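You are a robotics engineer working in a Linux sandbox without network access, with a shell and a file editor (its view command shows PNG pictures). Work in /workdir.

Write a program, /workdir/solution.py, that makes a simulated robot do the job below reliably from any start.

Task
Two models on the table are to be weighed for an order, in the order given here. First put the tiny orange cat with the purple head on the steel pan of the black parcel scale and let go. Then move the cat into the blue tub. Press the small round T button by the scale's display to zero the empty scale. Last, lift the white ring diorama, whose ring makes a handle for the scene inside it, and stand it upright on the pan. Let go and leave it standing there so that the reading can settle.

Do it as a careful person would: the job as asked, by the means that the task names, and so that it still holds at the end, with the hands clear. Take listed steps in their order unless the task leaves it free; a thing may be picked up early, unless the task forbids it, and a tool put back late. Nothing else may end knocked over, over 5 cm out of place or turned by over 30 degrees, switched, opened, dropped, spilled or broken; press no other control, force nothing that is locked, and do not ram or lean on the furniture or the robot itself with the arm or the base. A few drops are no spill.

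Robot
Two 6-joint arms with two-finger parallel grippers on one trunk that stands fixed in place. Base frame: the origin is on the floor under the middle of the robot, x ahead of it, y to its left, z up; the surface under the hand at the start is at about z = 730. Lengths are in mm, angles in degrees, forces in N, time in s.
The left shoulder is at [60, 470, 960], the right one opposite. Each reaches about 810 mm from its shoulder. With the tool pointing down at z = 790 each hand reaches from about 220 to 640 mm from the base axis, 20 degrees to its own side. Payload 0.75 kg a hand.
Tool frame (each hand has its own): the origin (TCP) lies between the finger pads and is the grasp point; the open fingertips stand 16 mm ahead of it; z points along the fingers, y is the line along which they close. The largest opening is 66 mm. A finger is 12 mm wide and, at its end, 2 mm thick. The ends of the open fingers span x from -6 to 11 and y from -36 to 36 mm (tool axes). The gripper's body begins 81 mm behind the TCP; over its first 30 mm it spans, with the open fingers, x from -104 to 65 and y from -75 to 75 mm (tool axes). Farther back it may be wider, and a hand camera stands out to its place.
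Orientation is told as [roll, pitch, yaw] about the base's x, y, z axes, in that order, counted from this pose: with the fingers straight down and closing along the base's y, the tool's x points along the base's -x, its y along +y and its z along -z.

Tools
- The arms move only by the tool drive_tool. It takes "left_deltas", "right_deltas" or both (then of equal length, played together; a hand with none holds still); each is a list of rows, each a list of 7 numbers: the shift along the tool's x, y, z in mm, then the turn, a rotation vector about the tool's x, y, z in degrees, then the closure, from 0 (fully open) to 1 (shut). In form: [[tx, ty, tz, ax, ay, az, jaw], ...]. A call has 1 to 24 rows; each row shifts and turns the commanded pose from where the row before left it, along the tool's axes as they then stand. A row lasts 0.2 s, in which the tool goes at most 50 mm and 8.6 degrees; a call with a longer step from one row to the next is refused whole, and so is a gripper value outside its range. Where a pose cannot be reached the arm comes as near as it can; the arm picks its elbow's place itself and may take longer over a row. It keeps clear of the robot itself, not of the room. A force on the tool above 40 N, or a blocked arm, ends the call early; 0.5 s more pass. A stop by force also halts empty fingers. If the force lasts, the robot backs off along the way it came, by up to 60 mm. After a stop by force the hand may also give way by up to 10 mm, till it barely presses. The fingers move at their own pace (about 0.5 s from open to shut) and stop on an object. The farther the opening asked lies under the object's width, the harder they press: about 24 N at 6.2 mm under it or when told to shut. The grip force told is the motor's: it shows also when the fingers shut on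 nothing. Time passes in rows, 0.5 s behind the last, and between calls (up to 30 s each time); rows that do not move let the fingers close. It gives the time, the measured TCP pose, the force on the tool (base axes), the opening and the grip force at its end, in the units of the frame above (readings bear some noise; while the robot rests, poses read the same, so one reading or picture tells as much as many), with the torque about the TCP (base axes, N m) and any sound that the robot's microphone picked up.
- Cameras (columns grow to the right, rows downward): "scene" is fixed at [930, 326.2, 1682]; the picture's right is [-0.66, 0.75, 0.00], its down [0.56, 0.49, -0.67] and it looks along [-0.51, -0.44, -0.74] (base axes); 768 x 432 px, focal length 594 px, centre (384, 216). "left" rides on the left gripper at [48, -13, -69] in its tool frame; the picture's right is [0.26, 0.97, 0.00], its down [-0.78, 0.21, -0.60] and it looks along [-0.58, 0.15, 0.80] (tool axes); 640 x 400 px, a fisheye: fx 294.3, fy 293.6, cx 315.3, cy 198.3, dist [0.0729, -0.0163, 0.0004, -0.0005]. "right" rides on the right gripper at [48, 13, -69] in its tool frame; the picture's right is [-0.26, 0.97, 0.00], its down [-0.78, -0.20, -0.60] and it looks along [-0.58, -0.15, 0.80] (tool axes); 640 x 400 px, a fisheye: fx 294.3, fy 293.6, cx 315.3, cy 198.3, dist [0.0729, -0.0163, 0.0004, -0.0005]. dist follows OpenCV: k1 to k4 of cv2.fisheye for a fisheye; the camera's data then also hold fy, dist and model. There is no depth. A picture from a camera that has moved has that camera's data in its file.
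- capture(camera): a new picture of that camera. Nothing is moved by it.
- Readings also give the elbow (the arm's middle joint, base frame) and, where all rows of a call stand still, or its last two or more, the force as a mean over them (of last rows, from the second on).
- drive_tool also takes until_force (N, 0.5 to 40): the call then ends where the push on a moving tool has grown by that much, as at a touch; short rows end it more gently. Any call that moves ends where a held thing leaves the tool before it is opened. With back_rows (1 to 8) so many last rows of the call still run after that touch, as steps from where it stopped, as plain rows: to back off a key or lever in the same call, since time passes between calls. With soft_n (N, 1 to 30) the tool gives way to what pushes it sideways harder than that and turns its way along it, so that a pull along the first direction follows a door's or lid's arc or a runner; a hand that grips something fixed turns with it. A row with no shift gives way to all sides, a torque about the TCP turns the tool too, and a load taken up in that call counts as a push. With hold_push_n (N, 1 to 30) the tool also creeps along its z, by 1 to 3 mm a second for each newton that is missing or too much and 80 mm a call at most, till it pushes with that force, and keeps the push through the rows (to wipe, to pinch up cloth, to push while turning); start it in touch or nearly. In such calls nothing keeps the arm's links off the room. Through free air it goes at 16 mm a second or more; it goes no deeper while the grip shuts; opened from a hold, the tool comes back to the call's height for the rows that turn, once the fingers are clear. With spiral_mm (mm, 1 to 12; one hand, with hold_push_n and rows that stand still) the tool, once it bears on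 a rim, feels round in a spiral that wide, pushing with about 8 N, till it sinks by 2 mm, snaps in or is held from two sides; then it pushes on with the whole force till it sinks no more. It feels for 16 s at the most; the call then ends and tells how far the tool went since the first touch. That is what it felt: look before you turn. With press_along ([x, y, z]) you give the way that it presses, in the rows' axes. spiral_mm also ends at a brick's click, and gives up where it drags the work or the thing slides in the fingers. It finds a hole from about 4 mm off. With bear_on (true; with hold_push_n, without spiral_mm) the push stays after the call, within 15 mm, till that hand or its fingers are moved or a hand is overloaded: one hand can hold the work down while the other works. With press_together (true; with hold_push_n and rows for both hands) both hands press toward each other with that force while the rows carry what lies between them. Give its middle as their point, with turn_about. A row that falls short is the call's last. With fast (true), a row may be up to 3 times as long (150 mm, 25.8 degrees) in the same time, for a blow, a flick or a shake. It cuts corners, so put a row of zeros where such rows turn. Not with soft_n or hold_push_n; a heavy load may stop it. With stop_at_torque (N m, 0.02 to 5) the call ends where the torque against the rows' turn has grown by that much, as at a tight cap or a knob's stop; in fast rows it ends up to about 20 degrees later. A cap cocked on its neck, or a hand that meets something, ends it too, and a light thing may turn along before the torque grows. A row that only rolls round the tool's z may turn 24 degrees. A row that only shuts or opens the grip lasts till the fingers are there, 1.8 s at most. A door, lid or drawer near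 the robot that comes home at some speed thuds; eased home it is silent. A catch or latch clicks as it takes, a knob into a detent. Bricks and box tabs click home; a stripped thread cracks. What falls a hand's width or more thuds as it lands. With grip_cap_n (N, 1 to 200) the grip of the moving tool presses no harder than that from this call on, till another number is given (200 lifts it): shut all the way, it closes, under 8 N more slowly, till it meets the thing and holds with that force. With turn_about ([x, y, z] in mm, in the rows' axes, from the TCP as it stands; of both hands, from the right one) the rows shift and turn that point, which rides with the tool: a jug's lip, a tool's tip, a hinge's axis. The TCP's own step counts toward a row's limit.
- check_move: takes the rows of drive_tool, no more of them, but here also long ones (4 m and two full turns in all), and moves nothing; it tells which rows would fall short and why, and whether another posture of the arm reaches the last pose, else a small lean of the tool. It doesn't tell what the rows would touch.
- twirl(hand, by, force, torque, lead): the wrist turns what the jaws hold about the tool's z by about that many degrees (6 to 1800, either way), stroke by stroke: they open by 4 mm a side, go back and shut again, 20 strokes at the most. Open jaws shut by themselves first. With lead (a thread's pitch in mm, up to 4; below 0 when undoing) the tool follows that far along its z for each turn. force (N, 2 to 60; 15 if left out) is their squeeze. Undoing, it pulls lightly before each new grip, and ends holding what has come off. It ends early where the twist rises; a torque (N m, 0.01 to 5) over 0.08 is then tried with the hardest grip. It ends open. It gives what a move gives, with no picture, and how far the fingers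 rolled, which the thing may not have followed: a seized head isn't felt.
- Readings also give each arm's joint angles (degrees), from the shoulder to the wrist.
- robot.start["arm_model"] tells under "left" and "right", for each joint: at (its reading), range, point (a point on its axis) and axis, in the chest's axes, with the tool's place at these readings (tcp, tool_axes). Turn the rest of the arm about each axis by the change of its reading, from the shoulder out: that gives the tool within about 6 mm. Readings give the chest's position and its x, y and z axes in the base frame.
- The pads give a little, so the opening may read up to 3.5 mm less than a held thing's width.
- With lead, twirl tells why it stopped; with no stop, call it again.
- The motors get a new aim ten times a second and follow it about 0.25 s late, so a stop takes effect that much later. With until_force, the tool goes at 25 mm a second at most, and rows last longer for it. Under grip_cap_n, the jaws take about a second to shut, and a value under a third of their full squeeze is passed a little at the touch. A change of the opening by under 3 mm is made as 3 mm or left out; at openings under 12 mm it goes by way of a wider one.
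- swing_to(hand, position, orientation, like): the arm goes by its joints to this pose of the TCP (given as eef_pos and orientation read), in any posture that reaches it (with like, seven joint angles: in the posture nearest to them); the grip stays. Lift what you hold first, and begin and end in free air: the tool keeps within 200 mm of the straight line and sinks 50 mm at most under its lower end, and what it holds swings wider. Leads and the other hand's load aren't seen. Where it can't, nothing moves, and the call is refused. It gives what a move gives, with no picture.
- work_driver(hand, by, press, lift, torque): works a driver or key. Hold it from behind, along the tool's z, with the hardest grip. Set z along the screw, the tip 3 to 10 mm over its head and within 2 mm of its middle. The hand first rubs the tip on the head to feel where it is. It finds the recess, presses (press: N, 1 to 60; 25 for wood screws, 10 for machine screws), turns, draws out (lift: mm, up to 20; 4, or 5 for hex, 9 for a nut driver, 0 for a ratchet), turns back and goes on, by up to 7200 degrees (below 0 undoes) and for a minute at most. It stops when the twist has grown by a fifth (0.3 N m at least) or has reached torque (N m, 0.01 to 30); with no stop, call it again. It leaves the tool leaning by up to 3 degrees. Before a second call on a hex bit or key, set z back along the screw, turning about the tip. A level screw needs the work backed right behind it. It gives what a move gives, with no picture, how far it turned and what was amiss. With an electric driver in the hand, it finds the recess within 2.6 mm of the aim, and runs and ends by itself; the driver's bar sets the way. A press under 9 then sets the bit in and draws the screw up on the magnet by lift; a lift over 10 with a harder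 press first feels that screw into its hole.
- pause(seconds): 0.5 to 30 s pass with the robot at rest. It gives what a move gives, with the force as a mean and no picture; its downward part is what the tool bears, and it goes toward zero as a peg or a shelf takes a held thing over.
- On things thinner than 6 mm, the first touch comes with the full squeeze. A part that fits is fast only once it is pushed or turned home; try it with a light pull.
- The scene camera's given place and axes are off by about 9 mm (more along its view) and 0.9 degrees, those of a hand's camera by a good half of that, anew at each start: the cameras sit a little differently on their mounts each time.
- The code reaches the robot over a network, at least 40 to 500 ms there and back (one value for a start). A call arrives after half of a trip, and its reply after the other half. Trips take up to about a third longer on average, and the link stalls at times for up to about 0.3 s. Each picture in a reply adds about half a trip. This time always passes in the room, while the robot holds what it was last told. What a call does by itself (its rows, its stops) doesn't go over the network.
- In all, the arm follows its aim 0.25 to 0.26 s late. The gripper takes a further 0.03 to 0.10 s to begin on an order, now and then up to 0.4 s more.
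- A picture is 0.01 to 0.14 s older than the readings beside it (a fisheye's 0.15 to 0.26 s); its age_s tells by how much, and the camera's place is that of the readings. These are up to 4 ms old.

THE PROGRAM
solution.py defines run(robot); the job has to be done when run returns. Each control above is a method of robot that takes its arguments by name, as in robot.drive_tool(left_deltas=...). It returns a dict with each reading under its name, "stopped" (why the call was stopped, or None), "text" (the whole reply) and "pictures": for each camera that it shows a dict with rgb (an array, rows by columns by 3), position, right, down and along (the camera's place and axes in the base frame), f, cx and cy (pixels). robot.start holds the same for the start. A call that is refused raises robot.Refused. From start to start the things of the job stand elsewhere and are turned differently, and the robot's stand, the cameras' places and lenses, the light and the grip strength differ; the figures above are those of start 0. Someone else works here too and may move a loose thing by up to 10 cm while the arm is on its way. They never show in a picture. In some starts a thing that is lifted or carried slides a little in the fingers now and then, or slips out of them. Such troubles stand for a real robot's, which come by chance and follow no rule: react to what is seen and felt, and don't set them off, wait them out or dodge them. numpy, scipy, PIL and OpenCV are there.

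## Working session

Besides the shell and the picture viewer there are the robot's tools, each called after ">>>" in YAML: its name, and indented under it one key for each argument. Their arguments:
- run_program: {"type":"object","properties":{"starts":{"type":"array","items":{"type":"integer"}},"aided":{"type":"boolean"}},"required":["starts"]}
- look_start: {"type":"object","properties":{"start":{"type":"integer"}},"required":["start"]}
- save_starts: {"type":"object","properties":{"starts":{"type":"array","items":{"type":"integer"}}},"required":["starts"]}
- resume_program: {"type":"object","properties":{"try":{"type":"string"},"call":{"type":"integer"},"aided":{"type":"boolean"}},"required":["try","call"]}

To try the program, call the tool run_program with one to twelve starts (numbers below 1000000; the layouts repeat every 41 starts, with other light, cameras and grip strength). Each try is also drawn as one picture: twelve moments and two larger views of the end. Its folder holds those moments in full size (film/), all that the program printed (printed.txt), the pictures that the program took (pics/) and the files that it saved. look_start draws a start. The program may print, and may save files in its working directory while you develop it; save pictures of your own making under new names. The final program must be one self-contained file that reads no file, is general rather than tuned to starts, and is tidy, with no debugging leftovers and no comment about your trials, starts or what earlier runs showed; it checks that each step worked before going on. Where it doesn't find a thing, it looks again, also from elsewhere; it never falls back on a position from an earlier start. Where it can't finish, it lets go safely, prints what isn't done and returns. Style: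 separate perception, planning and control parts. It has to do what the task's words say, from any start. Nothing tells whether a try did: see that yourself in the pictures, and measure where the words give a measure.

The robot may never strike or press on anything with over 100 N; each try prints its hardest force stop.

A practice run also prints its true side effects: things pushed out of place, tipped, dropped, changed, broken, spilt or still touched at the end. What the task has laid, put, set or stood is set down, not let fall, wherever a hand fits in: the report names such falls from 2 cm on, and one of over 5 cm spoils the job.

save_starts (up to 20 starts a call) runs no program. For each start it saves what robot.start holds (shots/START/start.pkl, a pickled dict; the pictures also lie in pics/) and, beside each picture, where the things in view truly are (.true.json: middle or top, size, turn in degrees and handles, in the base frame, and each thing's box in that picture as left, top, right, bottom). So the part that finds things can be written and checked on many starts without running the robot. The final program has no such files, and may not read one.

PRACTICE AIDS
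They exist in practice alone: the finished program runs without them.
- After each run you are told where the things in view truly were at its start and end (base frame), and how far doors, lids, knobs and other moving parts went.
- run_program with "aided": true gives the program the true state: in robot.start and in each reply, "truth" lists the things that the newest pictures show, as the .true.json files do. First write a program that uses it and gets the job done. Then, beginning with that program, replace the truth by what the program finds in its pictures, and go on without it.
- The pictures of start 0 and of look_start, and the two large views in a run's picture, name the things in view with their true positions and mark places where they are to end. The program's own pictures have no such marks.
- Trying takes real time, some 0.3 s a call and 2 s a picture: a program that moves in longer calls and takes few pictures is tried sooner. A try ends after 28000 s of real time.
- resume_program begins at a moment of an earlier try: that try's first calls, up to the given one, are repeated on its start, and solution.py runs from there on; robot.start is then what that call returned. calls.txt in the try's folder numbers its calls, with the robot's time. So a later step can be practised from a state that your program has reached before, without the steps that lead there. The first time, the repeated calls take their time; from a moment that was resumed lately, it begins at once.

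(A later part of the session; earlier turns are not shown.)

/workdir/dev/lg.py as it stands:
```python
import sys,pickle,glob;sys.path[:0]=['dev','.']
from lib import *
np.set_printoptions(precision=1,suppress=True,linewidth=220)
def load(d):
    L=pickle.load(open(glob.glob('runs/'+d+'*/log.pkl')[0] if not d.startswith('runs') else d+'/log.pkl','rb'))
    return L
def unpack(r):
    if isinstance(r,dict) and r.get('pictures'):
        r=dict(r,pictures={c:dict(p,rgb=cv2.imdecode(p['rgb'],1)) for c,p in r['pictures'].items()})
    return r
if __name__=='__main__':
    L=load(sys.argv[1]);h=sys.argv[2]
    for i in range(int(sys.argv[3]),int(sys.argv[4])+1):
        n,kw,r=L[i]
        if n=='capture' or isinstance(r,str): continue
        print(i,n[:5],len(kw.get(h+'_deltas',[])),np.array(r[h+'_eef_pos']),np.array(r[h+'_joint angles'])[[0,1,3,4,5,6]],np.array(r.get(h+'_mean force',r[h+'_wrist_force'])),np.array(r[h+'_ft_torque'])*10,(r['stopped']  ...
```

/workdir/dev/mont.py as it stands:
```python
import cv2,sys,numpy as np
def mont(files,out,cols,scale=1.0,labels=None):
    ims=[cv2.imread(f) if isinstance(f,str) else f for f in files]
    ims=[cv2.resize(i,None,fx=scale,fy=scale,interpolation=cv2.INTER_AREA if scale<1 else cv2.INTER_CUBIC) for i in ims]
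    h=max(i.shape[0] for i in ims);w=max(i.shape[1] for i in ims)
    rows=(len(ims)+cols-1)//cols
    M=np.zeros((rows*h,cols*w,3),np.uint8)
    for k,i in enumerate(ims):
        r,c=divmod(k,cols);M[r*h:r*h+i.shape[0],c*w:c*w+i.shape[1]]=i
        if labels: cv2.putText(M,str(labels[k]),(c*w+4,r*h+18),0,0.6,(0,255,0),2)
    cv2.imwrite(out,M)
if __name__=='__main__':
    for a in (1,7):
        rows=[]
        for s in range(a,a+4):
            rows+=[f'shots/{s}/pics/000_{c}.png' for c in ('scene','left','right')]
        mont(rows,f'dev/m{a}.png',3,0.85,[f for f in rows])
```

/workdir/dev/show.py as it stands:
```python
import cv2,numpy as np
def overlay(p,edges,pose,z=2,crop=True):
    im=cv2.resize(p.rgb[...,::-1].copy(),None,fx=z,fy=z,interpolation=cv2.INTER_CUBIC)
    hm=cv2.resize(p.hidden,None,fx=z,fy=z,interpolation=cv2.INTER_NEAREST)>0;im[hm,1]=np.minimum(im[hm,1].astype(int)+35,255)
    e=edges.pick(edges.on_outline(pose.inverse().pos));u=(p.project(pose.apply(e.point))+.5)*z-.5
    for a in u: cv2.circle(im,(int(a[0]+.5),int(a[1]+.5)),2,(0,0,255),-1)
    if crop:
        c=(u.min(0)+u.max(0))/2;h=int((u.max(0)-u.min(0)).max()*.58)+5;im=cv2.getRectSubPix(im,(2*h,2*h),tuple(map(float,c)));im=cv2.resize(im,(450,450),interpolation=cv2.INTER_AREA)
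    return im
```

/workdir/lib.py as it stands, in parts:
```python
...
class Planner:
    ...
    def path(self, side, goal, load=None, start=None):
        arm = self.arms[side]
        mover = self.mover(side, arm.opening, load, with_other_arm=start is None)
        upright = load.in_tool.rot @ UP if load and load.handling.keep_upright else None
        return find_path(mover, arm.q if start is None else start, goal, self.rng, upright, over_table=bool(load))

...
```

```bash
cd /workdir && for d in runs/012_*; do echo "== $d"; grep -E "pick_up|set_down|press|SOUND|setback|STOPPED|REFUSED|LYING| lower " $d/notes.txt | cut -c1-150; done | sed -e 's/ q \[.*//' | head -190
```

```text
== runs/012_start100
[34 t116] pick_up head left pos [270.8 163.8 768.6] az/tilt [-160.   45.]
[47 t151] set_down left pos [ 346.8 -154.3  786.4] az/tilt [-40.  45.]
[69 t198] lower 12 steps, at -14.2 of first, 18.9 over last 
[79 t233] pick_up cat right pos [ 350.3 -149.2  770.2] az/tilt [150.  20.]
[93 t267] set_down right pos [ 638.3 -240.7  756.6] az/tilt [40. 20.]
[110 t295] lower 12 steps, at -17.5 of first, 15.4 over last 
[114 t304] press right pos [ 287.4 -221.7  766.4] az/tilt [50.  0.]
[133 t333] SOUND heard: click
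[135 t335] lower 8 steps, at -6.4 of first, 14.5 over last 
[137 t341] pick_up ring right pos [355.9  13.3 923.7] az/tilt [-159.1  -15. ]
[151 t369] set_down right pos [ 388.5 -168.   940.5] az/tilt [ 80. -15.]
[165 t393] lower 12 steps, at -13.1 of first, 19.9 over last 
== runs/012_start102
[29 t104] pick_up cat right pos [273.8   4.9 750. ] az/tilt [40.  0.]
[54 t165] set_down right pos [ 392.  -217.2  767.7] az/tilt [30.  0.]
[72 t201] lower 12 steps, at -17.8 of first, 15.2 over last 
[76 t213] pick_up head right pos [ 401.3 -218.3  783.7] az/tilt [ 10. -25.]
[88 t255] set_down right pos [ 684.1 -288.   782.7] az/tilt [-140.  -25.]
[107 t295] lower 16 steps, at -26.3 of first, 18.7 over last 
[111 t306] press right pos [ 286.9 -271.2  766.7] az/tilt [40.  0.]
[132 t349] SOUND heard: click
[135 t353] lower 8 steps, at -6.9 of first, 14.1 over last 
[137 t360] pick_up ring right pos [489.  -33.3 925.7] az/tilt [39.2 25. ]
[154 t397] set_down right pos [ 388.  -221.5  942.7] az/tilt [-80.  25.]
[170 t431] lower 12 steps, at -16.0 of first, 17.0 over last 
== runs/012_start104
[29 t93] pick_up cat right pos [320.  130.2 752.4] az/tilt [60. 30.]
[57 t153] set_down right pos [ 432.  -219.7  769.6] az/tilt [-70.  30.]
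[73 t185] lower 12 steps, at -17.0 of first, 15.7 over last 
[77 t194] pick_up head right pos [ 444.  -221.5  783.7] az/tilt [ 10. -25.]
[91 t234] set_down right pos [ 684.7 -283.8  769.9] az/tilt [-140.  -25.]
[111 t270] lower 12 steps, at -19.9 of first, 13.2 over last 
[115 t279] press right pos [ 329.7 -273.2  766.1] az/tilt [40.  0.]
[138 t319] SOUND heard: click
[140 t321] lower 8 steps, at -6.4 of first, 14.5 over last 
[142 t328] pick_up ring left pos [489.7 -38.1 926.2] az/tilt [-43.3  40. ]
[159 t370] set_down left pos [370.7 -42.  925.8] az/tilt [-70.  40.]
[175 t395] lower 12 steps, at -17.6 of first, 15.5 over last 
[178 t402] pick_up ring right pos [370.1 -38.  924.4] az/tilt [109.9   5. ]
[203 t452] set_down right pos [ 433.3 -220.6  940.8] az/tilt [50.  5.]
[217 t475] lower 11 steps, at -14.2 of first, 15.7 over last 
== runs/012_start106
[34 t108] pick_up head left pos [437.2 116.6 766.8] az/tilt [ 90. -15.]
[53 t155] set_down left pos [312.7  -5.3 766.8] az/tilt [ 60. -15.]
[70 t182] lower 12 steps, at -15.3 of first, 17.9 over last 
[73 t188] pick_up cat right pos [314.9  -8.6 750. ] az/tilt [60.  0.]
[96 t242] set_down right pos [ 439.7 -167.1  766.9] az/tilt [40.  0.]
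[110 t265] lower 11 steps, at -17.0 of first, 13.0 over last 
[114 t275] pick_up head right pos [ 441.1 -172.8  786.8] az/tilt [140.  40.]
[124 t309] set_down right pos [ 716.2 -240.9  786. ] az/tilt [20. 40.]
[142 t343] lower 10 steps, at -28.4 of first, -1.4 over last 
[150 t361] press right pos [ 335.3 -221.9  765.9] az/tilt [40.  0.]
[168 t391] SOUND heard: click
[170 t393] lower 8 steps, at -7.0 of first, 14.0 over last 
[172 t400] pick_up ring left pos [509.1  24.  927.6] az/tilt [-9.1 60. ]
[197 t443] set_down left pos [ 436.9 -162.8  943.4] az/tilt [-50.  60.]
[213 t469] lower 11 steps, at -14.9 of first, 15.3 over last 
== runs/012_start109
[35 t118] pick_up cat right pos [403.6  88.3 752.1] az/tilt [30. 40.]
[67 t186] set_down right pos [ 430.2 -170.1  769.3] az/tilt [-60.  40.]
[83 t217] lower 12 steps, at -17.1 of first, 15.9 over last 
[99 t262] pick_up head right pos [ 437.8 -173.6  787. ] az/tilt [150.  30.]
[113 t294] set_down right pos [ 691.  -275.   773.2] az/tilt [ 0. 30.]
[133 t333] lower 12 steps, at -20.3 of first, 12.7 over last 
[137 t342] press right pos [ 330.5 -224.5  766.1] az/tilt [40.  0.]
[158 t378] SOUND heard: click
[161 t382] lower 8 steps, at -6.8 of first, 14.1 over last 
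[163 t388] pick_up ring right pos [526.1   0.4 923. ] az/tilt [-168.8  -45. ]
[177 t422] set_down right pos [ 430.  -171.1  939.2] az/tilt [120. -45.]
[193 t449] lower 12 steps, at -16.4 of first, 16.7 over last 
== runs/012_start110
[30 t93] pick_up cat right pos [326.3 149.  752.4] az/tilt [70. 35.]
[56 t150] set_down right pos [ 436.1 -170.4  769.5] az/tilt [-70.  35.]
[71 t182] lower 12 steps, at -10.3 of first, 22.7 over last 
[75 t192] pick_up cat right pos [ 438.  -176.2  770.1] az/tilt [110.  40.]
[92 t236] set_down right pos [ 673.9 -158.2  756.1] az/tilt [40. 40.]
[110 t267] lower 12 steps, at -16.3 of first, 16.7 over last 
[114 t278] press right pos [ 337.5 -222.4  766.3] az/tilt [40.  0.]
[132 t307] SOUND heard: click
[135 t311] lower 8 steps, at -6.5 of first, 14.5 over last 
[137 t317] pick_up ring left pos [561.2  20.5 926.9] az/tilt [-34.4  40. ]
[155 t363] set_down left pos [308.4 -11.4 925.8] az/tilt [-140.   40.]
[172 t393] lower 12 steps, at -13.1 of first, 19.9 over last 
[175 t399] pick_up ring right pos [308.4 -12.9 924.2] az/tilt [39.1  0. ]
[198 t449] set_down right pos [ 441.9 -168.4  940.7] az/tilt [30.  0.]
[213 t472] lower 11 steps, at -14.8 of first, 15.2 over last 
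== runs/012_start85
[35 t117] pick_up cat left pos [276.6 253.8 752.4] az/tilt [170.  25.]
[52 t156] set_down left pos [ 348.4 -122.6  769.8] az/tilt [-60.  25.]
[73 t197] lower 12 steps, at -13.5 of first, 19.6 over last 
[77 t206] pick_up cat right pos [ 348.  -124.3  769.8] az/tilt [120.  15.]
[100 t258] set_down right pos [ 620.7 -258.   756. ] az/tilt [50. 15.]
[117 t286] lower 12 steps, at -15.5 of first, 17.4 over last 
[121 t295] press right pos [ 286.4 -217.6  766.3] az/tilt [50.  0.]
[140 t325] SOUND heard: click
[143 t329] lower 8 steps, at -6.5 of first, 14.5 over last 
[145 t335] pick_up ring right pos [394.6  16.2 922.8] az/tilt [164.6 -45. ]
[163 t368] set_down right pos [ 385.7 -164.6  939.2] az/tilt [120. -45.]
[178 t391] lower 12 steps, at -15.3 of first, 17.7 over last 
== runs/012_start88
[34 t111] pick_up cat right pos [336.8  30.5 748.2] az/tilt [-130.  -30.]
[56 t161] set_down right pos [ 428.9 -169.9  765.6] az/tilt [140. -30.]
[69 t183] lower 12 steps, at -13.1 of first, 19.7 over last 
[73 t192] pick_up head right pos [ 438.2 -175.9  783.2] az/tilt [100. -30.]
[85 t224] set_down right pos [ 702.4 -298.2  782.2] az/tilt [-180.  -30.]
[107 t258] lower 16 steps, at -29.4 of first, 15.6 over last 
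[111 t267] press right pos [ 333.9 -225.6  766.4] az/tilt [40.  0.]
[129 t296] SOUND heard: click
[132 t299] lower 8 steps, at -7.2 of first, 13.9 over last 
[134 t305] pick_up ring left pos [481.3  39.7 927.3] az/tilt [-10.8  65. ]
[157 t345] set_down left pos [ 436.1 -167.4  944. ] az/tilt [-50.  65.]
[170 t366] lower 12 steps, at -17.2 of first, 15.6 over last 
== runs/012_start90
[31 t95] pick_up cat right pos [278.6   6.1 750.7] az/tilt [-20.   5.]
[57 t148] set_down right pos [ 389.8 -176.2  767.9] az/tilt [-0.  5.]
[77 t178] lower 12 steps, at -13.2 of first, 19.8 over last 
[81 t186] pick_up cat right pos [ 392.2 -173.3  770.4] az/tilt [160.  35.]
[102 t228] set_down right pos [ 692.6 -254.   756.9] az/tilt [30. 35.]
[119 t257] lower 12 steps, at -21.0 of first, 12.0 over last 
[127 t274] press right pos [ 286.5 -224.9  765.9] az/tilt [50.  0.]
[147 t306] SOUND heard: click
[149 t308] lower 8 steps, at -6.7 of first, 14.3 over last 
[151 t314] pick_up ring left pos [442.8  39.4 927.2] az/tilt [-21.9  55. ]
[171 t352] set_down left pos [ 381.3 -168.   943.1] az/tilt [-70.  55.]
[189 t380] lower 11 steps, at -14.3 of first, 15.7 over last 
== runs/012_start94
[36 t132] pick_up cat right pos [284.6  17.2 750. ] az/tilt [70.  0.]
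[58 t185] set_down right pos [ 392.2 -163.3  767.2] az/tilt [50.  0.]
[71 t210] lower 12 steps, at -14.5 of first, 18.4 over last 
[75 t220] pick_up cat right pos [ 388.5 -166.6  770.4] az/tilt [-90.  25.]
[88 t252] set_down right pos [ 662.2 -292.   756.4] az/tilt [-20.  25.]
[105 t284] lower 12 steps, at -14.1 of first, 18.7 over last 
[109 t293] press right pos [ 289.1 -218.7  766.2] az/tilt [50.  0.]
[127 t325] SOUND heard: click
[130 t329] lower 8 steps, at -7.2 of first, 13.7 over last 
[132 t336] pick_up ring left pos [492.2   7.  927.5] az/tilt [-6.5 55. ]
[154 t382] set_down left pos [ 390.1 -167.1  943.4] az/tilt [-60.  55.]
[166 t404] lower 12 steps, at -10.8 of first, 22.3 over last 
== runs/012_start97
[33 t116] pick_up cat right pos [277.4  56.1 750.7] az/tilt [40.  5.]
[69 t204] pick_up cat right pos [323.3  36.  751.3] az/tilt [70. 10.]
[92 t260] set_down right pos [ 387.7 -218.8  768.2] az/tilt [30. 10.]
[107 t290] lower 11 steps, at -14.0 of first, 15.9 over last 
[111 t300] pick_up cat right pos [ 385.8 -219.8  770.2] az/tilt [150.  20.]
[124 t334] set_down right pos [ 676.  -340.6  756.3] az/tilt [10. 20.]
[140 t368] lower 12 steps, at -18.4 of first, 14.5 over last 
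[144 t378] press right pos [ 285.  -270.4  765.9] az/tilt [40.  0.]
[162 t410] SOUND heard: click
[165 t414] lower 8 steps, at -6.6 of first, 14.3 over last 
[167 t421] pick_up ring right pos [453.4 -23.3 923.6] az/tilt [-76.3 -30. ]
[191 t467] set_down right pos [ 388.4 -219.3  939.5] az/tilt [-10. -30.]
[205 t493] lower 11 steps, at -14.6 of first, 15.4 over last 
== runs/012_start98
[38 t116] pick_up cat left pos [426.5 111.8 751.8] az/tilt [10. 45.]
[56 t153] set_down left pos [ 398.5 -136.2  768.4] az/tilt [-50.  45.]
[71 t182] lower 11 steps, at -10.7 of first, 19.6 over last 
[75 t191] pick_up cat right pos [ 408.7 -144.5  769.8] az/tilt [150.  45.]
[99 t244] set_down right pos [ 709.7 -233.4  755.9] az/tilt [30. 45.]
[117 t274] lower 12 steps, at -17.2 of first, 15.6 over last 
[121 t283] press right pos [ 339.9 -217.3  765.4] az/tilt [40.  0.]
[125 t287] press right pos [ 340.1 -217.4  765.4] az/tilt [40.  0.]
[141 t312] SOUND heard: click
[143 t314] lower 8 steps, at -7.3 of first, 13.5 over last 
[145 t320] pick_up ring right pos [509.5  16.7 923.5] az/tilt [-178.3  -55. ]
[158 t347] set_down right pos [ 439.3 -162.2  938.3] az/tilt [130. -55.]
[173 t367] lower 11 steps, at -14.3 of first, 14.9 over last 
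```

View /workdir/runs/012_start97/film.png

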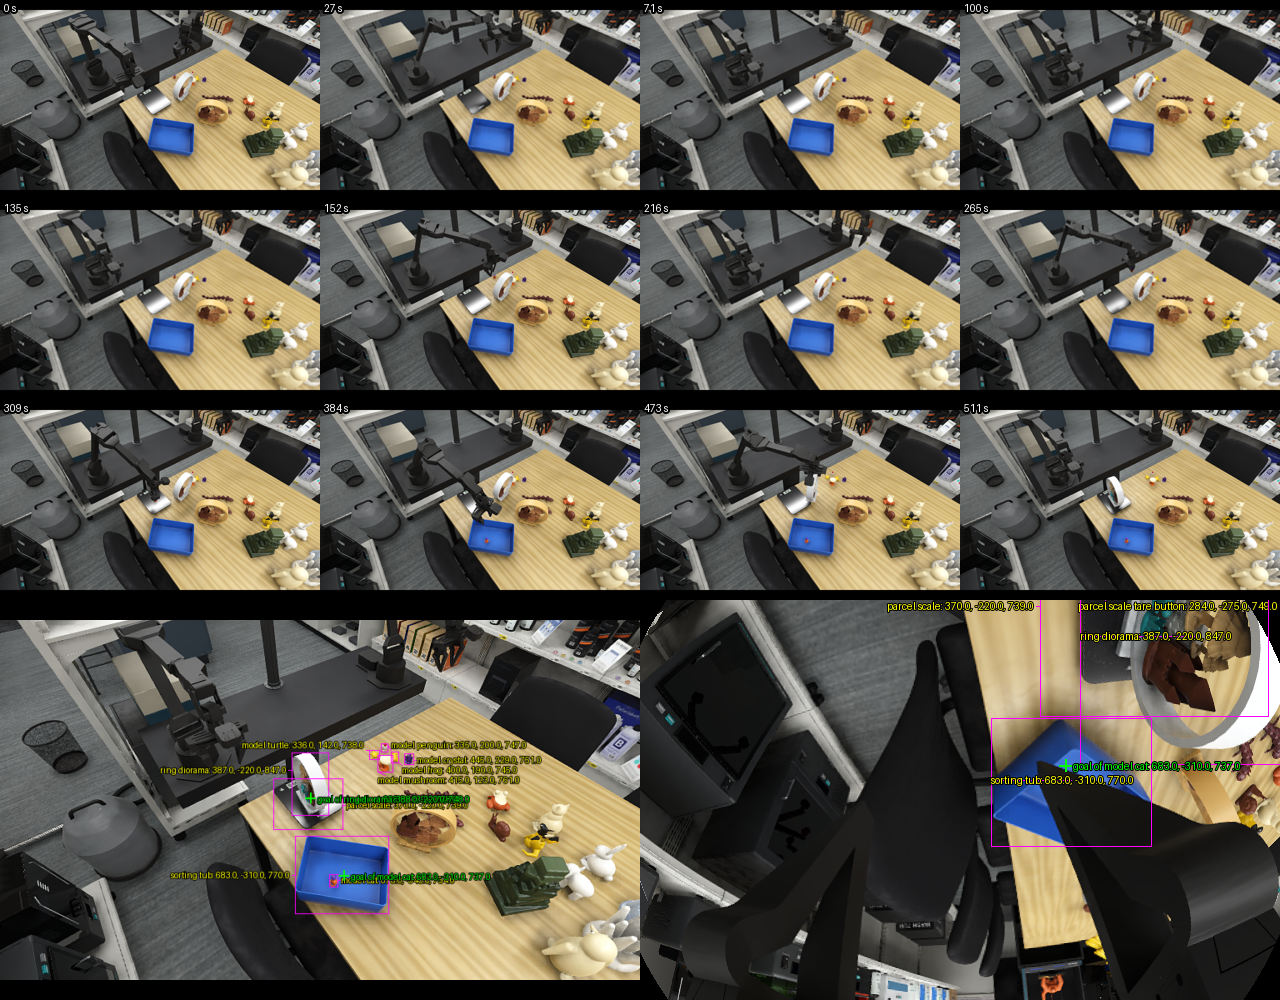

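```bash
cd /workdir && awk -F'[][ ]' '$2>=40 && $2<=70' runs/012_start97/notes.txt | cut -c1-170; echo; awk -F'[][ ]' '$2>=112 && $2<=126' runs/012_start98/notes.txt | cut -c1-170; echo; awk -F'[][ ]' '$2>=128 && $2<=150' runs/012_start106/notes.txt | cut -c1-170; echo;  awk -F'[][ ]' '$2>=108 && $2<=127' runs/012_start90/notes.txt | cut -c1-170
```

```text
[40 t142] follow right pace 45 err [ 0.5 -0.1 -2.9] F [-11.  -7.  -4.] elbow 90 w 48.0 
[41 t142] digest right ff2 ring[454. -22.] tub[ 681. -313.] 
[42 t142] digest scene ff0 scale[ 368. -220.] ring[453. -22.] tub[ 681. -313.] 
[43 t146] follow right pace 45 err [ 0.1 -0.6 -0.1] F [-12. -12.  -4.] elbow 80 w 48.0 
[44 t146] digest right ff3 ring[453. -22.] tub[ 681. -313.] 
[45 t146] digest scene ff0 scale[ 368. -220.] ring[453. -22.] tub[ 681. -313.] 
[46 t151] follow right pace 45 err [-2.7  0.2 -0.4] F [-11. -14.  -1.] elbow 71 w 48.0 
[47 t151] digest right ff3 scale[ 368. -220.] ring[453. -22.] tub[ 681. -313.] 
[48 t151] digest scene ff0 scale[ 368. -220.] ring[453. -21.] tub[ 681. -313.] 
[49 t155] follow right pace 45 err [ 2.8 -0.6  0.1] F [-10. -18.   1.] elbow 61 w 48.0 
[50 t155] digest right ff3 ring[453. -21.] tub[ 681. -313.] cat[275.  55.] 
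[51 t158] follow right pace 45 err [-0.2  2.3  0.2] F [-10. -23.   2.] elbow 52 w 48.0 
[52 t158] digest right ff3 cat[274.  55.] 
[53 t161] follow right pace 10 err [-1.8  0.7  3.1] F [10. 24. -7.] elbow 52 w 48.0 
[54 t163] follow right pace 10 err [-0.5 -0.2  0.4] F [-10. -24.   2.] elbow 51 w 48.0 
[55 t165] follow right pace 10 err [0.2 0.6 1.5] F [-2. -5.  5.] elbow 51 w 48.0 
[56 t165] digest right ff3 
[57 t165] digest scene ff0 scale[ 368. -220.] ring[453. -22.] tub[ 681. -313.] 
[58 t169] follow right pace 10 err [ 0.7 -1.7 -2.6] F [ -9. -23.   5.] elbow 51 w 48.0 
[59 t171] follow right pace 10 err [ 0.  -1.  -1.8] F [ 7. 14. -7.] elbow 51 w 48.0 
[60 t173] follow right pace 10 err [-1.4 -0.7 -0.4] F [-10. -23.   4.] elbow 51 w 48.0 
[61 t174] follow right pace 10 err [-0.4  1.2  0.2] F [-10. -24.   4.] elbow 50 w 48.0 
[62 t177] grip right 0 -> 0.0 
[63 t179] grip right 48 -> 48.0 
[64 t183] follow right pace 10 err [ 1.5 -2.1 -0.3] F [10. 25. -7.] elbow 51 w 48.0 
[64 t183] path right 3 (0.1s)
[66 t194] follow right pace 45 err [0.5 1.3 0.5] F [12.  2.  5.] elbow 109 w 48.0 
[66 t194] grip left 66 -> 66.0 
[66 t194] view left [273.9  56.3 750. ] -> [-23.   33.4 112.2 -69.3  43.1 131.3] (0.3s)
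[66 t194] path left 2 (0.1s)
[68 t204] follow left pace 45 err [ 3.6 -2.6  1.9] F [0. 2. 6.] elbow 111 w 66.0 
[69 t204] digest left ff2 ring[453. -22.] cat*[323.  34.] 
[69 t204] path right 4 (0.4s)
[69 t204] pick_up cat right pos [323.3  36.  751.3] az/tilt [70. 10.] q [61.1 62.3 58.   5.3 48.  -9.6] (8.8s)
[69 t204] path left 2 (0.2s)

[112 t268]    feel over 3.5 z 760.5 Fz 8.0
[113 t269]    feel over 3.2 z 757.2 Fz 9.1
[114 t271]    feel over 3.7 z 754.8 Fz 10.0
[115 t272]    feel over 6.5 z 754.6 Fz 10.1
[116 t273]    feel over 9.6 z 754.7 Fz 11.7
[117 t274] lower 12 steps, at -17.2 of first, 15.6 over last 
[118 t276] grip right 48 -> 48.0 
[119 t280] follow right pace 10 err [-3.7 -0.3 -5.6] F [ 19.   4. -10.] elbow 46 w 48.0 
[120 t280] digest right ff2 tub*[ 643. -216.] cat*[ 717. -230.] 
[121 t283] press right pos [ 339.9 -217.3  765.4] az/tilt [40.  0.] q [ 38.8  38.1 103.1   4.4  42.1   3.6] (0.1s)
[122 t285] grip right 66 -> 66.0 
[122 t285] path right 3 (0.2s)
[123 t287] follow right pace 45 err [ 0.4 -0.2 -0.3] F [20.  6. -8.] elbow 59 w 66.0 
[124 t287] digest right ff2 cat[ 719. -229.] 
[125 t287] digest scene ff0 scale[ 422. -164.] ring[510.  17.] tub*[ 677. -230.] 
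[125 t287] press right pos [ 340.1 -217.4  765.4] az/tilt [40.  0.] q [ 38.8  38.1 103.1   4.4  42.1   3.6] (0.0s)
[125 t287] grip right 66 -> 66.0 
[125 t287] path right 3 (0.1s)
[126 t291] follow right pace 45 err [1.2 1.  1.7] F [22.  8. -4.] elbow 68 w 66.0 

[128 t321] digest right ff3 tub[ 732. -224.] 
[129 t326] follow right pace 26 err [ 1.2 -1.   1.8] F [-15.  -6.   4.] elbow 38 w 13.8 
[130 t326] digest right ff3 tub[ 732. -224.] 
[131 t327] follow right pace 10 err [-1.9 -0.9 -5.5] F [9. 1. 5.] elbow 40 w 13.8 
[132 t329] follow right pace 10 err [-0.1  0.1 -0.3] F [-4. -2. -8.] elbow 39 w 13.8 
[133 t332] follow right pace 10 err [1.1 0.8 3. ] F [6. 3. 5.] elbow 39 w 13.8 
[133 t332]    feel over 3.0 z 803.2 Fz 4.7
[134 t333]    feel over 3.0 z 800.2 Fz 4.2
[135 t334]    feel over -0.2 z 794.0 Fz 4.6
[136 t336]    feel over -0.8 z 790.4 Fz 5.3
[137 t337]    feel over 1.8 z 790.0 Fz 5.2
[138 t338]    feel over 1.2 z 786.4 Fz 4.9
[139 t340]    feel over 0.8 z 783.0 Fz 6.0
[140 t341]    feel over 0.4 z 779.6 Fz 6.0
[141 t342]    feel over -1.4 z 774.8 Fz 5.5
[142 t343]    feel over -1.4 z 771.8 Fz 6.4
[142 t343] lower 10 steps, at -28.4 of first, -1.4 over last 
[143 t347] grip right 48 -> 47.7 
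[144 t350] follow right pace 10 err [ 0.5 -0.1  2. ] F [15.  7. -7.] elbow 39 w 47.7 
[145 t350] digest right ff3 tub[ 732. -224.] 
[146 t352] grip right 66 -> 65.8 
[146 t352] view right [ 716.4 -240.1  754. ] -> [ -5.6  53.5  47.9  30.3  63.7 -64.3] (0.1s)
[146 t352] path right 3 (0.0s)
[147 t357] follow right pace 45 err [-0.5 -0.5 -1.8] F [12. -1. -5.] elbow 48 w 65.8 
[148 t357] digest right ff3 tub[ 732. -224.] 
[149 t357] digest scene ff0 scale[ 418. -169.] ring[508.  23.] tub[ 731. -225.] cat*[ 719. -239.] 
[150 t361] press right pos [ 335.3 -221.9  765.9] az/tilt [40.  0.] q [ 40.5  38.1 103.8   2.   39.5   0.8] (0.2s)
[150 t361] grip right 66 -> 65.8 
[150 t361] path right 2 (0.1s)

[108 t243] digest right ff3 
[109 t243] digest scene ff0 scale[ 369. -175.] ring[441.  39.] 
[110 t246] follow right pace 10 err [ 2.  -1.4 -0. ] F [-17.  -5.   5.] elbow 46 w 19.5 
[110 t246]    feel over -0.0 z 775.2 Fz 4.6
[111 t248]    feel over -1.4 z 770.8 Fz 7.0
[112 t249]    feel over -1.3 z 767.9 Fz 6.0
[113 t250]    feel over 0.1 z 766.3 Fz 6.5
[114 t251]    feel over 0.8 z 764.0 Fz 5.9
[115 t252]    feel over 0.3 z 760.5 Fz 6.4
[116 t253]    feel over -0.4 z 756.8 Fz 6.1
[117 t254]    feel over 0.3 z 754.5 Fz 6.8
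[118 t256]    feel over 3.0 z 754.2 Fz 4.9
[119 t257] lower 12 steps, at -21.0 of first, 12.0 over last 
[120 t260] grip right 48 -> 48.4 
[121 t263] follow right pace 10 err [ -5.5  -2.3 -30. ] F [26.  6. -9.] elbow 46 w 48.4 
[122 t263] digest right ff3 
[123 t264] grip right 66 -> 65.9 
[123 t264] view right [ 698.  -253.2  754. ] -> [ -9.4  60.4  45.5  44.5  67.2 -86.2] (0.2s)
[123 t264] path right 3 (0.1s)
[125 t271] follow right pace 45 err [ 0.3  1.3 11. ] F [18. -0. -1.] elbow 46 w 65.9 
[126 t271] digest right ff3 tub[ 660. -251.] cat*[ 696. -253.] 
[127 t274] press right pos [ 286.5 -224.9  765.9] az/tilt [50.  0.] q [ 47.9  33.4 113.3   0.2  32.9   1.6] (0.2s)
[127 t274] grip right 66 -> 65.9 
[127 t274] path right 3 (0.1s)
```

```bash
cd /workdir && python3 dev/lg.py runs/012_start90 right 116 126; ls runs/012_start90 runs/012_start90/pics | head -80 | tr '\n' ' '; cat dev/k10.py; cat dev/rp.py
```

```text
116 drive 3 [ 695.4 -250.2  756.8] [ 16.9  60.5  56.7  15.7  28.4 -20.7] [-21.6  -6.3   6.8] [-1.   2.3  0.8] 
117 drive 3 [ 695.6 -250.2  754.5] [ 16.9  60.8  56.7  15.9  28.  -20.8] [-16.5  -4.5   6.5] [-1.5  3.2  1.1] 
118 drive 3 [ 696.3 -249.7  754.2] [ 16.9  60.9  56.6  16.3  27.5 -21.4] [-14.4  -3.7   6.8] [-1.2  3.2  1.2] 
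119 drive 2 [ 696.1 -249.7  754.2] [ 16.9  60.9  56.7  16.3  27.6 -21.4] [-10.9  -2.3   3.9] [ 1.3 -2.5 -0.9] 
120 drive 7 [ 695.8 -249.4  754.1] [ 16.9  60.9  56.6  16.4  27.8 -21.4] [-11.   -2.3   4. ] [-0.8 -3.4 -0.9] 
121 drive 14 [ 690.5 -251.8  774.2] [ 16.9  58.1  57.2  14.2  32.  -18.6] [25.2  6.5 -9.6] [ 1.5 -2.9 -0.8] 
123 drive 3 [ 689.1 -252.1  773.2] [ 16.9  58.1  57.2  13.9  32.4 -18.2] [13.9  3.1 -8.5] [ 1.3 -2.4 -0.8] 
124 drive 24 [ 666.3 -437.7  892.1] [ -9.   47.8  57.   43.6  67.  -85.6] [16.9 -0.8 -0.7] [-2.4 -1.6 -2.2] 
125 drive 3 [ 666.3 -438.   892.1] [ -9.   47.8  57.   43.6  67.  -85.6] [16.9 -1.6 -0.8] [-2.3 -1.8 -2.1] 
runs/012_start90: calls.txt film film.png log.pkl notes.txt pics printed.txt solution.py  runs/012_start90/pics: 000_left.json 000_left.png 000_right.json 000_right.png 000_scene.json 000_scene.png 009_right.json 009_right.png 013_right.json 013_right.png 016_right.json 016_right.png 022_right.json 022_right.png 029_left.json 029_left.png 033_left.json 033_left.png 038_left.json 038_left.png 040_left.json 040_left.png 044_left.json 044_left.png 051_right.json 051_right.png 052_scene.json 052_scene.png 054_right.json 054_right.png 055_scene.json 055_scene.png 057_right.json 057_right.png 058_scene.json 058_scene.png 060_right.json 060_right.png 061_scene.json 061_scene.png 063_right.json 063_right.png 068_right.json 068_right.png 076_right.json 076_right.png 079_right.json 079_right.png 081_right.json 081_right.png 082_scene.json 082_scene.png 100_right.json 100_right.png 104_right.json 104_right.png 105_scene.json 105_scene.png 107_right.json 107_right.png 109_right.json 109_right.png 115_right.json 115_right.png 128_right.json 128_right.png 130_right.json 130_right.png 133_right.json from rp import *
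import lib
from show import overlay
from mont import mont
ims=[];lab=[]
for spec in sys.argv[2:]:
    d,calls=spec.split(':');calls=list(map(int,calls.split(',')));name=sys.argv[1]
    g=pictures(load('runs/'+d));S,arms=next(g)
    for i,P,held,T in g:
        if i>max(calls): break
        fits=[];f0=lib.fit_outline;hid=[]
        def spy(p,e,*a):
            r=f0(p,e,*a)
            if e is OUTLINES[name]: fits.append((r,a[0]));hid.append(p.hidden.copy())
            return r
        lib.fit_outline=spy
        seen=S.digest(P,held and Load(BY_BELLY if held[0]=="cat" else BY_BAND,*held[1:]));lib.fit_outline=f0
        if i in calls and fits:
            P.hidden=hid[0]
            ims.append(overlay(P,OUTLINES[name],fits[0][1],3));lab.append('%s:%d guess'%(d[-2:],i))
            f=(fits[0] if len(fits)==1 else max(fits[1:],key=lambda f:(f[0].support-.5)*f[0].seen))[0]
            print(d,i,P.camera,seen,['%.2f/%.2f'%(a.support,a.seen) for a,_ in fits],(fits[0][1].inverse()@f.pose).pos,np.degrees(vector_of_rot((fits[0][1].inverse()@f.pose).rot)),'dist %.0f'%np.linalg.norm(f.pose.pos))
            ims.append(overlay(P,OUTLINES[name],f.pose,3));lab.append('fit')
mont(ims,'dev/a.png',4,0.8,lab)
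# perception-only replay of a log
import sys;sys.path[:0]=['dev','.']
from lg import *
NAMES=dict(scale="parcel scale", ring="ring diorama", tub="sorting tub", cat="model cat")
class R: pass
def pictures(L):
    """yields (call, picture, held(name,side,tilt) or None, truth)"""
    st=unpack(L[0][2]);rb=R();rb.start=st
    ch={h:Chain(st['arm_model'][h],np.array(st['chest position'])) for h in SIDES};arms={h:Arm(rb,h,ch[h]) for h in SIDES}
    mk=lambda c,r:Picture(c,r['pictures'][c],arms[c].q if c in arms else None,arms[c].opening if c in arms else None)
    tr=lambda r:{k:next((t for t in r.get('truth') or [] if t['name']==v),None) for k,v in NAMES.items()}
    S=Sight(ch,{h:tool_reading(st,h).inverse()@mk(h,st).read_pose for h in SIDES})
    yield S,arms
    for c in('scene',*SIDES): yield 0,mk(c,st),None,tr(st)
    held=None
    for i,(n,kw,r) in enumerate(L):
        if i==0 or isinstance(r,str): continue
        if n!='capture':
            for h in SIDES:
                arms[h]._read(r)
            hs=[h for h in SIDES if r[h+'_grasp_force']>8 and r[h+'_grip_width']>6]
            if hs and not held:
                h=hs[0];held=('cat' if arms[h].opening<32 else 'ring',h,azimuth_and_tilt(ch[h].tool(arms[h].q).rot)[1])
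            if not hs: held=None
        else:
            r=unpack(r);yield i,mk(kw['camera'],r),held,tr(r)
```

```bash
cd /workdir && cat dev/mont.py dev/lg.py; python3 - <<'E'
import sys;sys.path[:0]=['dev','.']
from lg import *
from mont import mont
L=load('runs/012_start90');ims=[];lab=[]
for i in (106,108,122,126):
    r=unpack(L[i][2])
    if r.get('pictures'):
        for c,p in r['pictures'].items(): ims.append(np.ascontiguousarray(p['rgb'][...,::-1]));lab.append('90:%d'%i)
L=load('runs/012_start98')
for i in (120,124):
    r=unpack(L[i][2])
    for c,p in r['pictures'].items(): ims.append(np.ascontiguousarray(p['rgb'][...,::-1]));lab.append('98:%d'%i)
mont(ims,'dev/a.png',3,0.8,lab)
L=load('runs/012_start90');print(np.round(L[121][1]['right_deltas'],1)); print(L[121][2]['text'])
E
```

```text
import cv2,sys,numpy as np
def mont(files,out,cols,scale=1.0,labels=None):
    ims=[cv2.imread(f) if isinstance(f,str) else f for f in files]
    ims=[cv2.resize(i,None,fx=scale,fy=scale,interpolation=cv2.INTER_AREA if scale<1 else cv2.INTER_CUBIC) for i in ims]
    h=max(i.shape[0] for i in ims);w=max(i.shape[1] for i in ims)
    rows=(len(ims)+cols-1)//cols
    M=np.zeros((rows*h,cols*w,3),np.uint8)
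    for k,i in enumerate(ims):
        r,c=divmod(k,cols);M[r*h:r*h+i.shape[0],c*w:c*w+i.shape[1]]=i
        if labels: cv2.putText(M,str(labels[k]),(c*w+4,r*h+18),0,0.6,(0,255,0),2)
    cv2.imwrite(out,M)
if __name__=='__main__':
    for a in (1,7):
        rows=[]
        for s in range(a,a+4):
            rows+=[f'shots/{s}/pics/000_{c}.png' for c in ('scene','left','right')]
        mont(rows,f'dev/m{a}.png',3,0.85,[f for f in rows])
import sys,pickle,glob;sys.path[:0]=['dev','.']
from lib import *
np.set_printoptions(precision=1,suppress=True,linewidth=220)
def load(d):
    L=pickle.load(open(glob.glob('runs/'+d+'*/log.pkl')[0] if not d.startswith('runs') else d+'/log.pkl','rb'))
    return L
def unpack(r):
    if isinstance(r,dict) and r.get('pictures'):
        r=dict(r,pictures={c:dict(p,rgb=cv2.imdecode(p['rgb'],1)) for c,p in r['pictures'].items()})
    return r
if __name__=='__main__':
    L=load(sys.argv[1]);h=sys.argv[2]
    for i in range(int(sys.argv[3]),int(sys.argv[4])+1):
        n,kw,r=L[i]
        if n=='capture' or isinstance(r,str): continue
        print(i,n[:5],len(kw.get(h+'_deltas',[])),np.array(r[h+'_eef_pos']),np.array(r[h+'_joint angles'])[[0,1,3,4,5,6]],np.array(r.get(h+'_mean force',r[h+'_wrist_force'])),np.array(r[h+'_ft_torque'])*10,(r['stopped'] or '')[:18])
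[[ 4.6  1.1  1.3 -0.2  0.5  0.2  0.3]
 [-1.5  0.1 -2.1 -0.   0.  -0.   0.3]
 [-2.6  0.2 -3.3 -0.  -0.  -0.   0.3]
 [-3.5  0.2 -4.5  0.  -0.  -0.   0.3]
 [-4.1  0.2 -5.4  0.  -0.  -0.   0.3]
 [-4.3  0.2 -5.8  0.  -0.  -0.   0.3]
 [-4.   0.2 -5.5  0.  -0.  -0.   0.3]
 [-3.3  0.2 -4.6  0.  -0.  -0.   0.3]
 [-2.4  0.1 -3.4  0.  -0.  -0.   0.3]
 [-1.6  0.1 -2.3  0.  -0.  -0.   0.3]
 [-1.1  0.1 -1.6  0.  -0.  -0.   0.3]
 [ 0.   0.   0.   0.   0.   0.   0.3]
 [ 0.   0.   0.   0.   0.   0.   0.3]
 [ 0.   0.   0.   0.   0.   0.   0.3]]
time_s: 262.9
left_eef_pos: [339.1, 453.2, 1029.9]
left_orientation: [0.4, -14.8, 0.4]
left_wrist_force: [0.4, -1.1, -8.1]
left_mean force: [0.58, -1.62, -8.59]
left_ft_torque: [0.05, -0.37, -0.02]
left_grip_width: 65.9
left_grasp_force: 0.0
left_joint angles: [4.6, -24.3, 0.0, 121.0, -1.8, 68.6, 5.5]
left_elbow: [-9.0, 475.9, 1257.8]
right_eef_pos: [690.5, -251.8, 774.2]
right_orientation: [3.2, -34.1, 24.6]
right_wrist_force: [25.5, 6.2, -9.4]
right_mean force: [25.25, 6.47, -9.58]
right_ft_torque: [0.15, -0.29, -0.08]
right_grip_width: 48.4
right_grasp_force: 0.0
right_joint angles: [16.9, 58.1, 0.0, 57.2, 14.2, 32.0, -18.6]
right_elbow: [334.0, -387.0, 1068.0]
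right joints allow a turn about the tool's z of: [190.0, -150.0]
chest position: [-0.0, -0.0, 959.8]
chest axes: [[1.0, 0.0, 0.0], [0.0, 1.0, 0.0], [0.0, 0.0, 1.0]]
```

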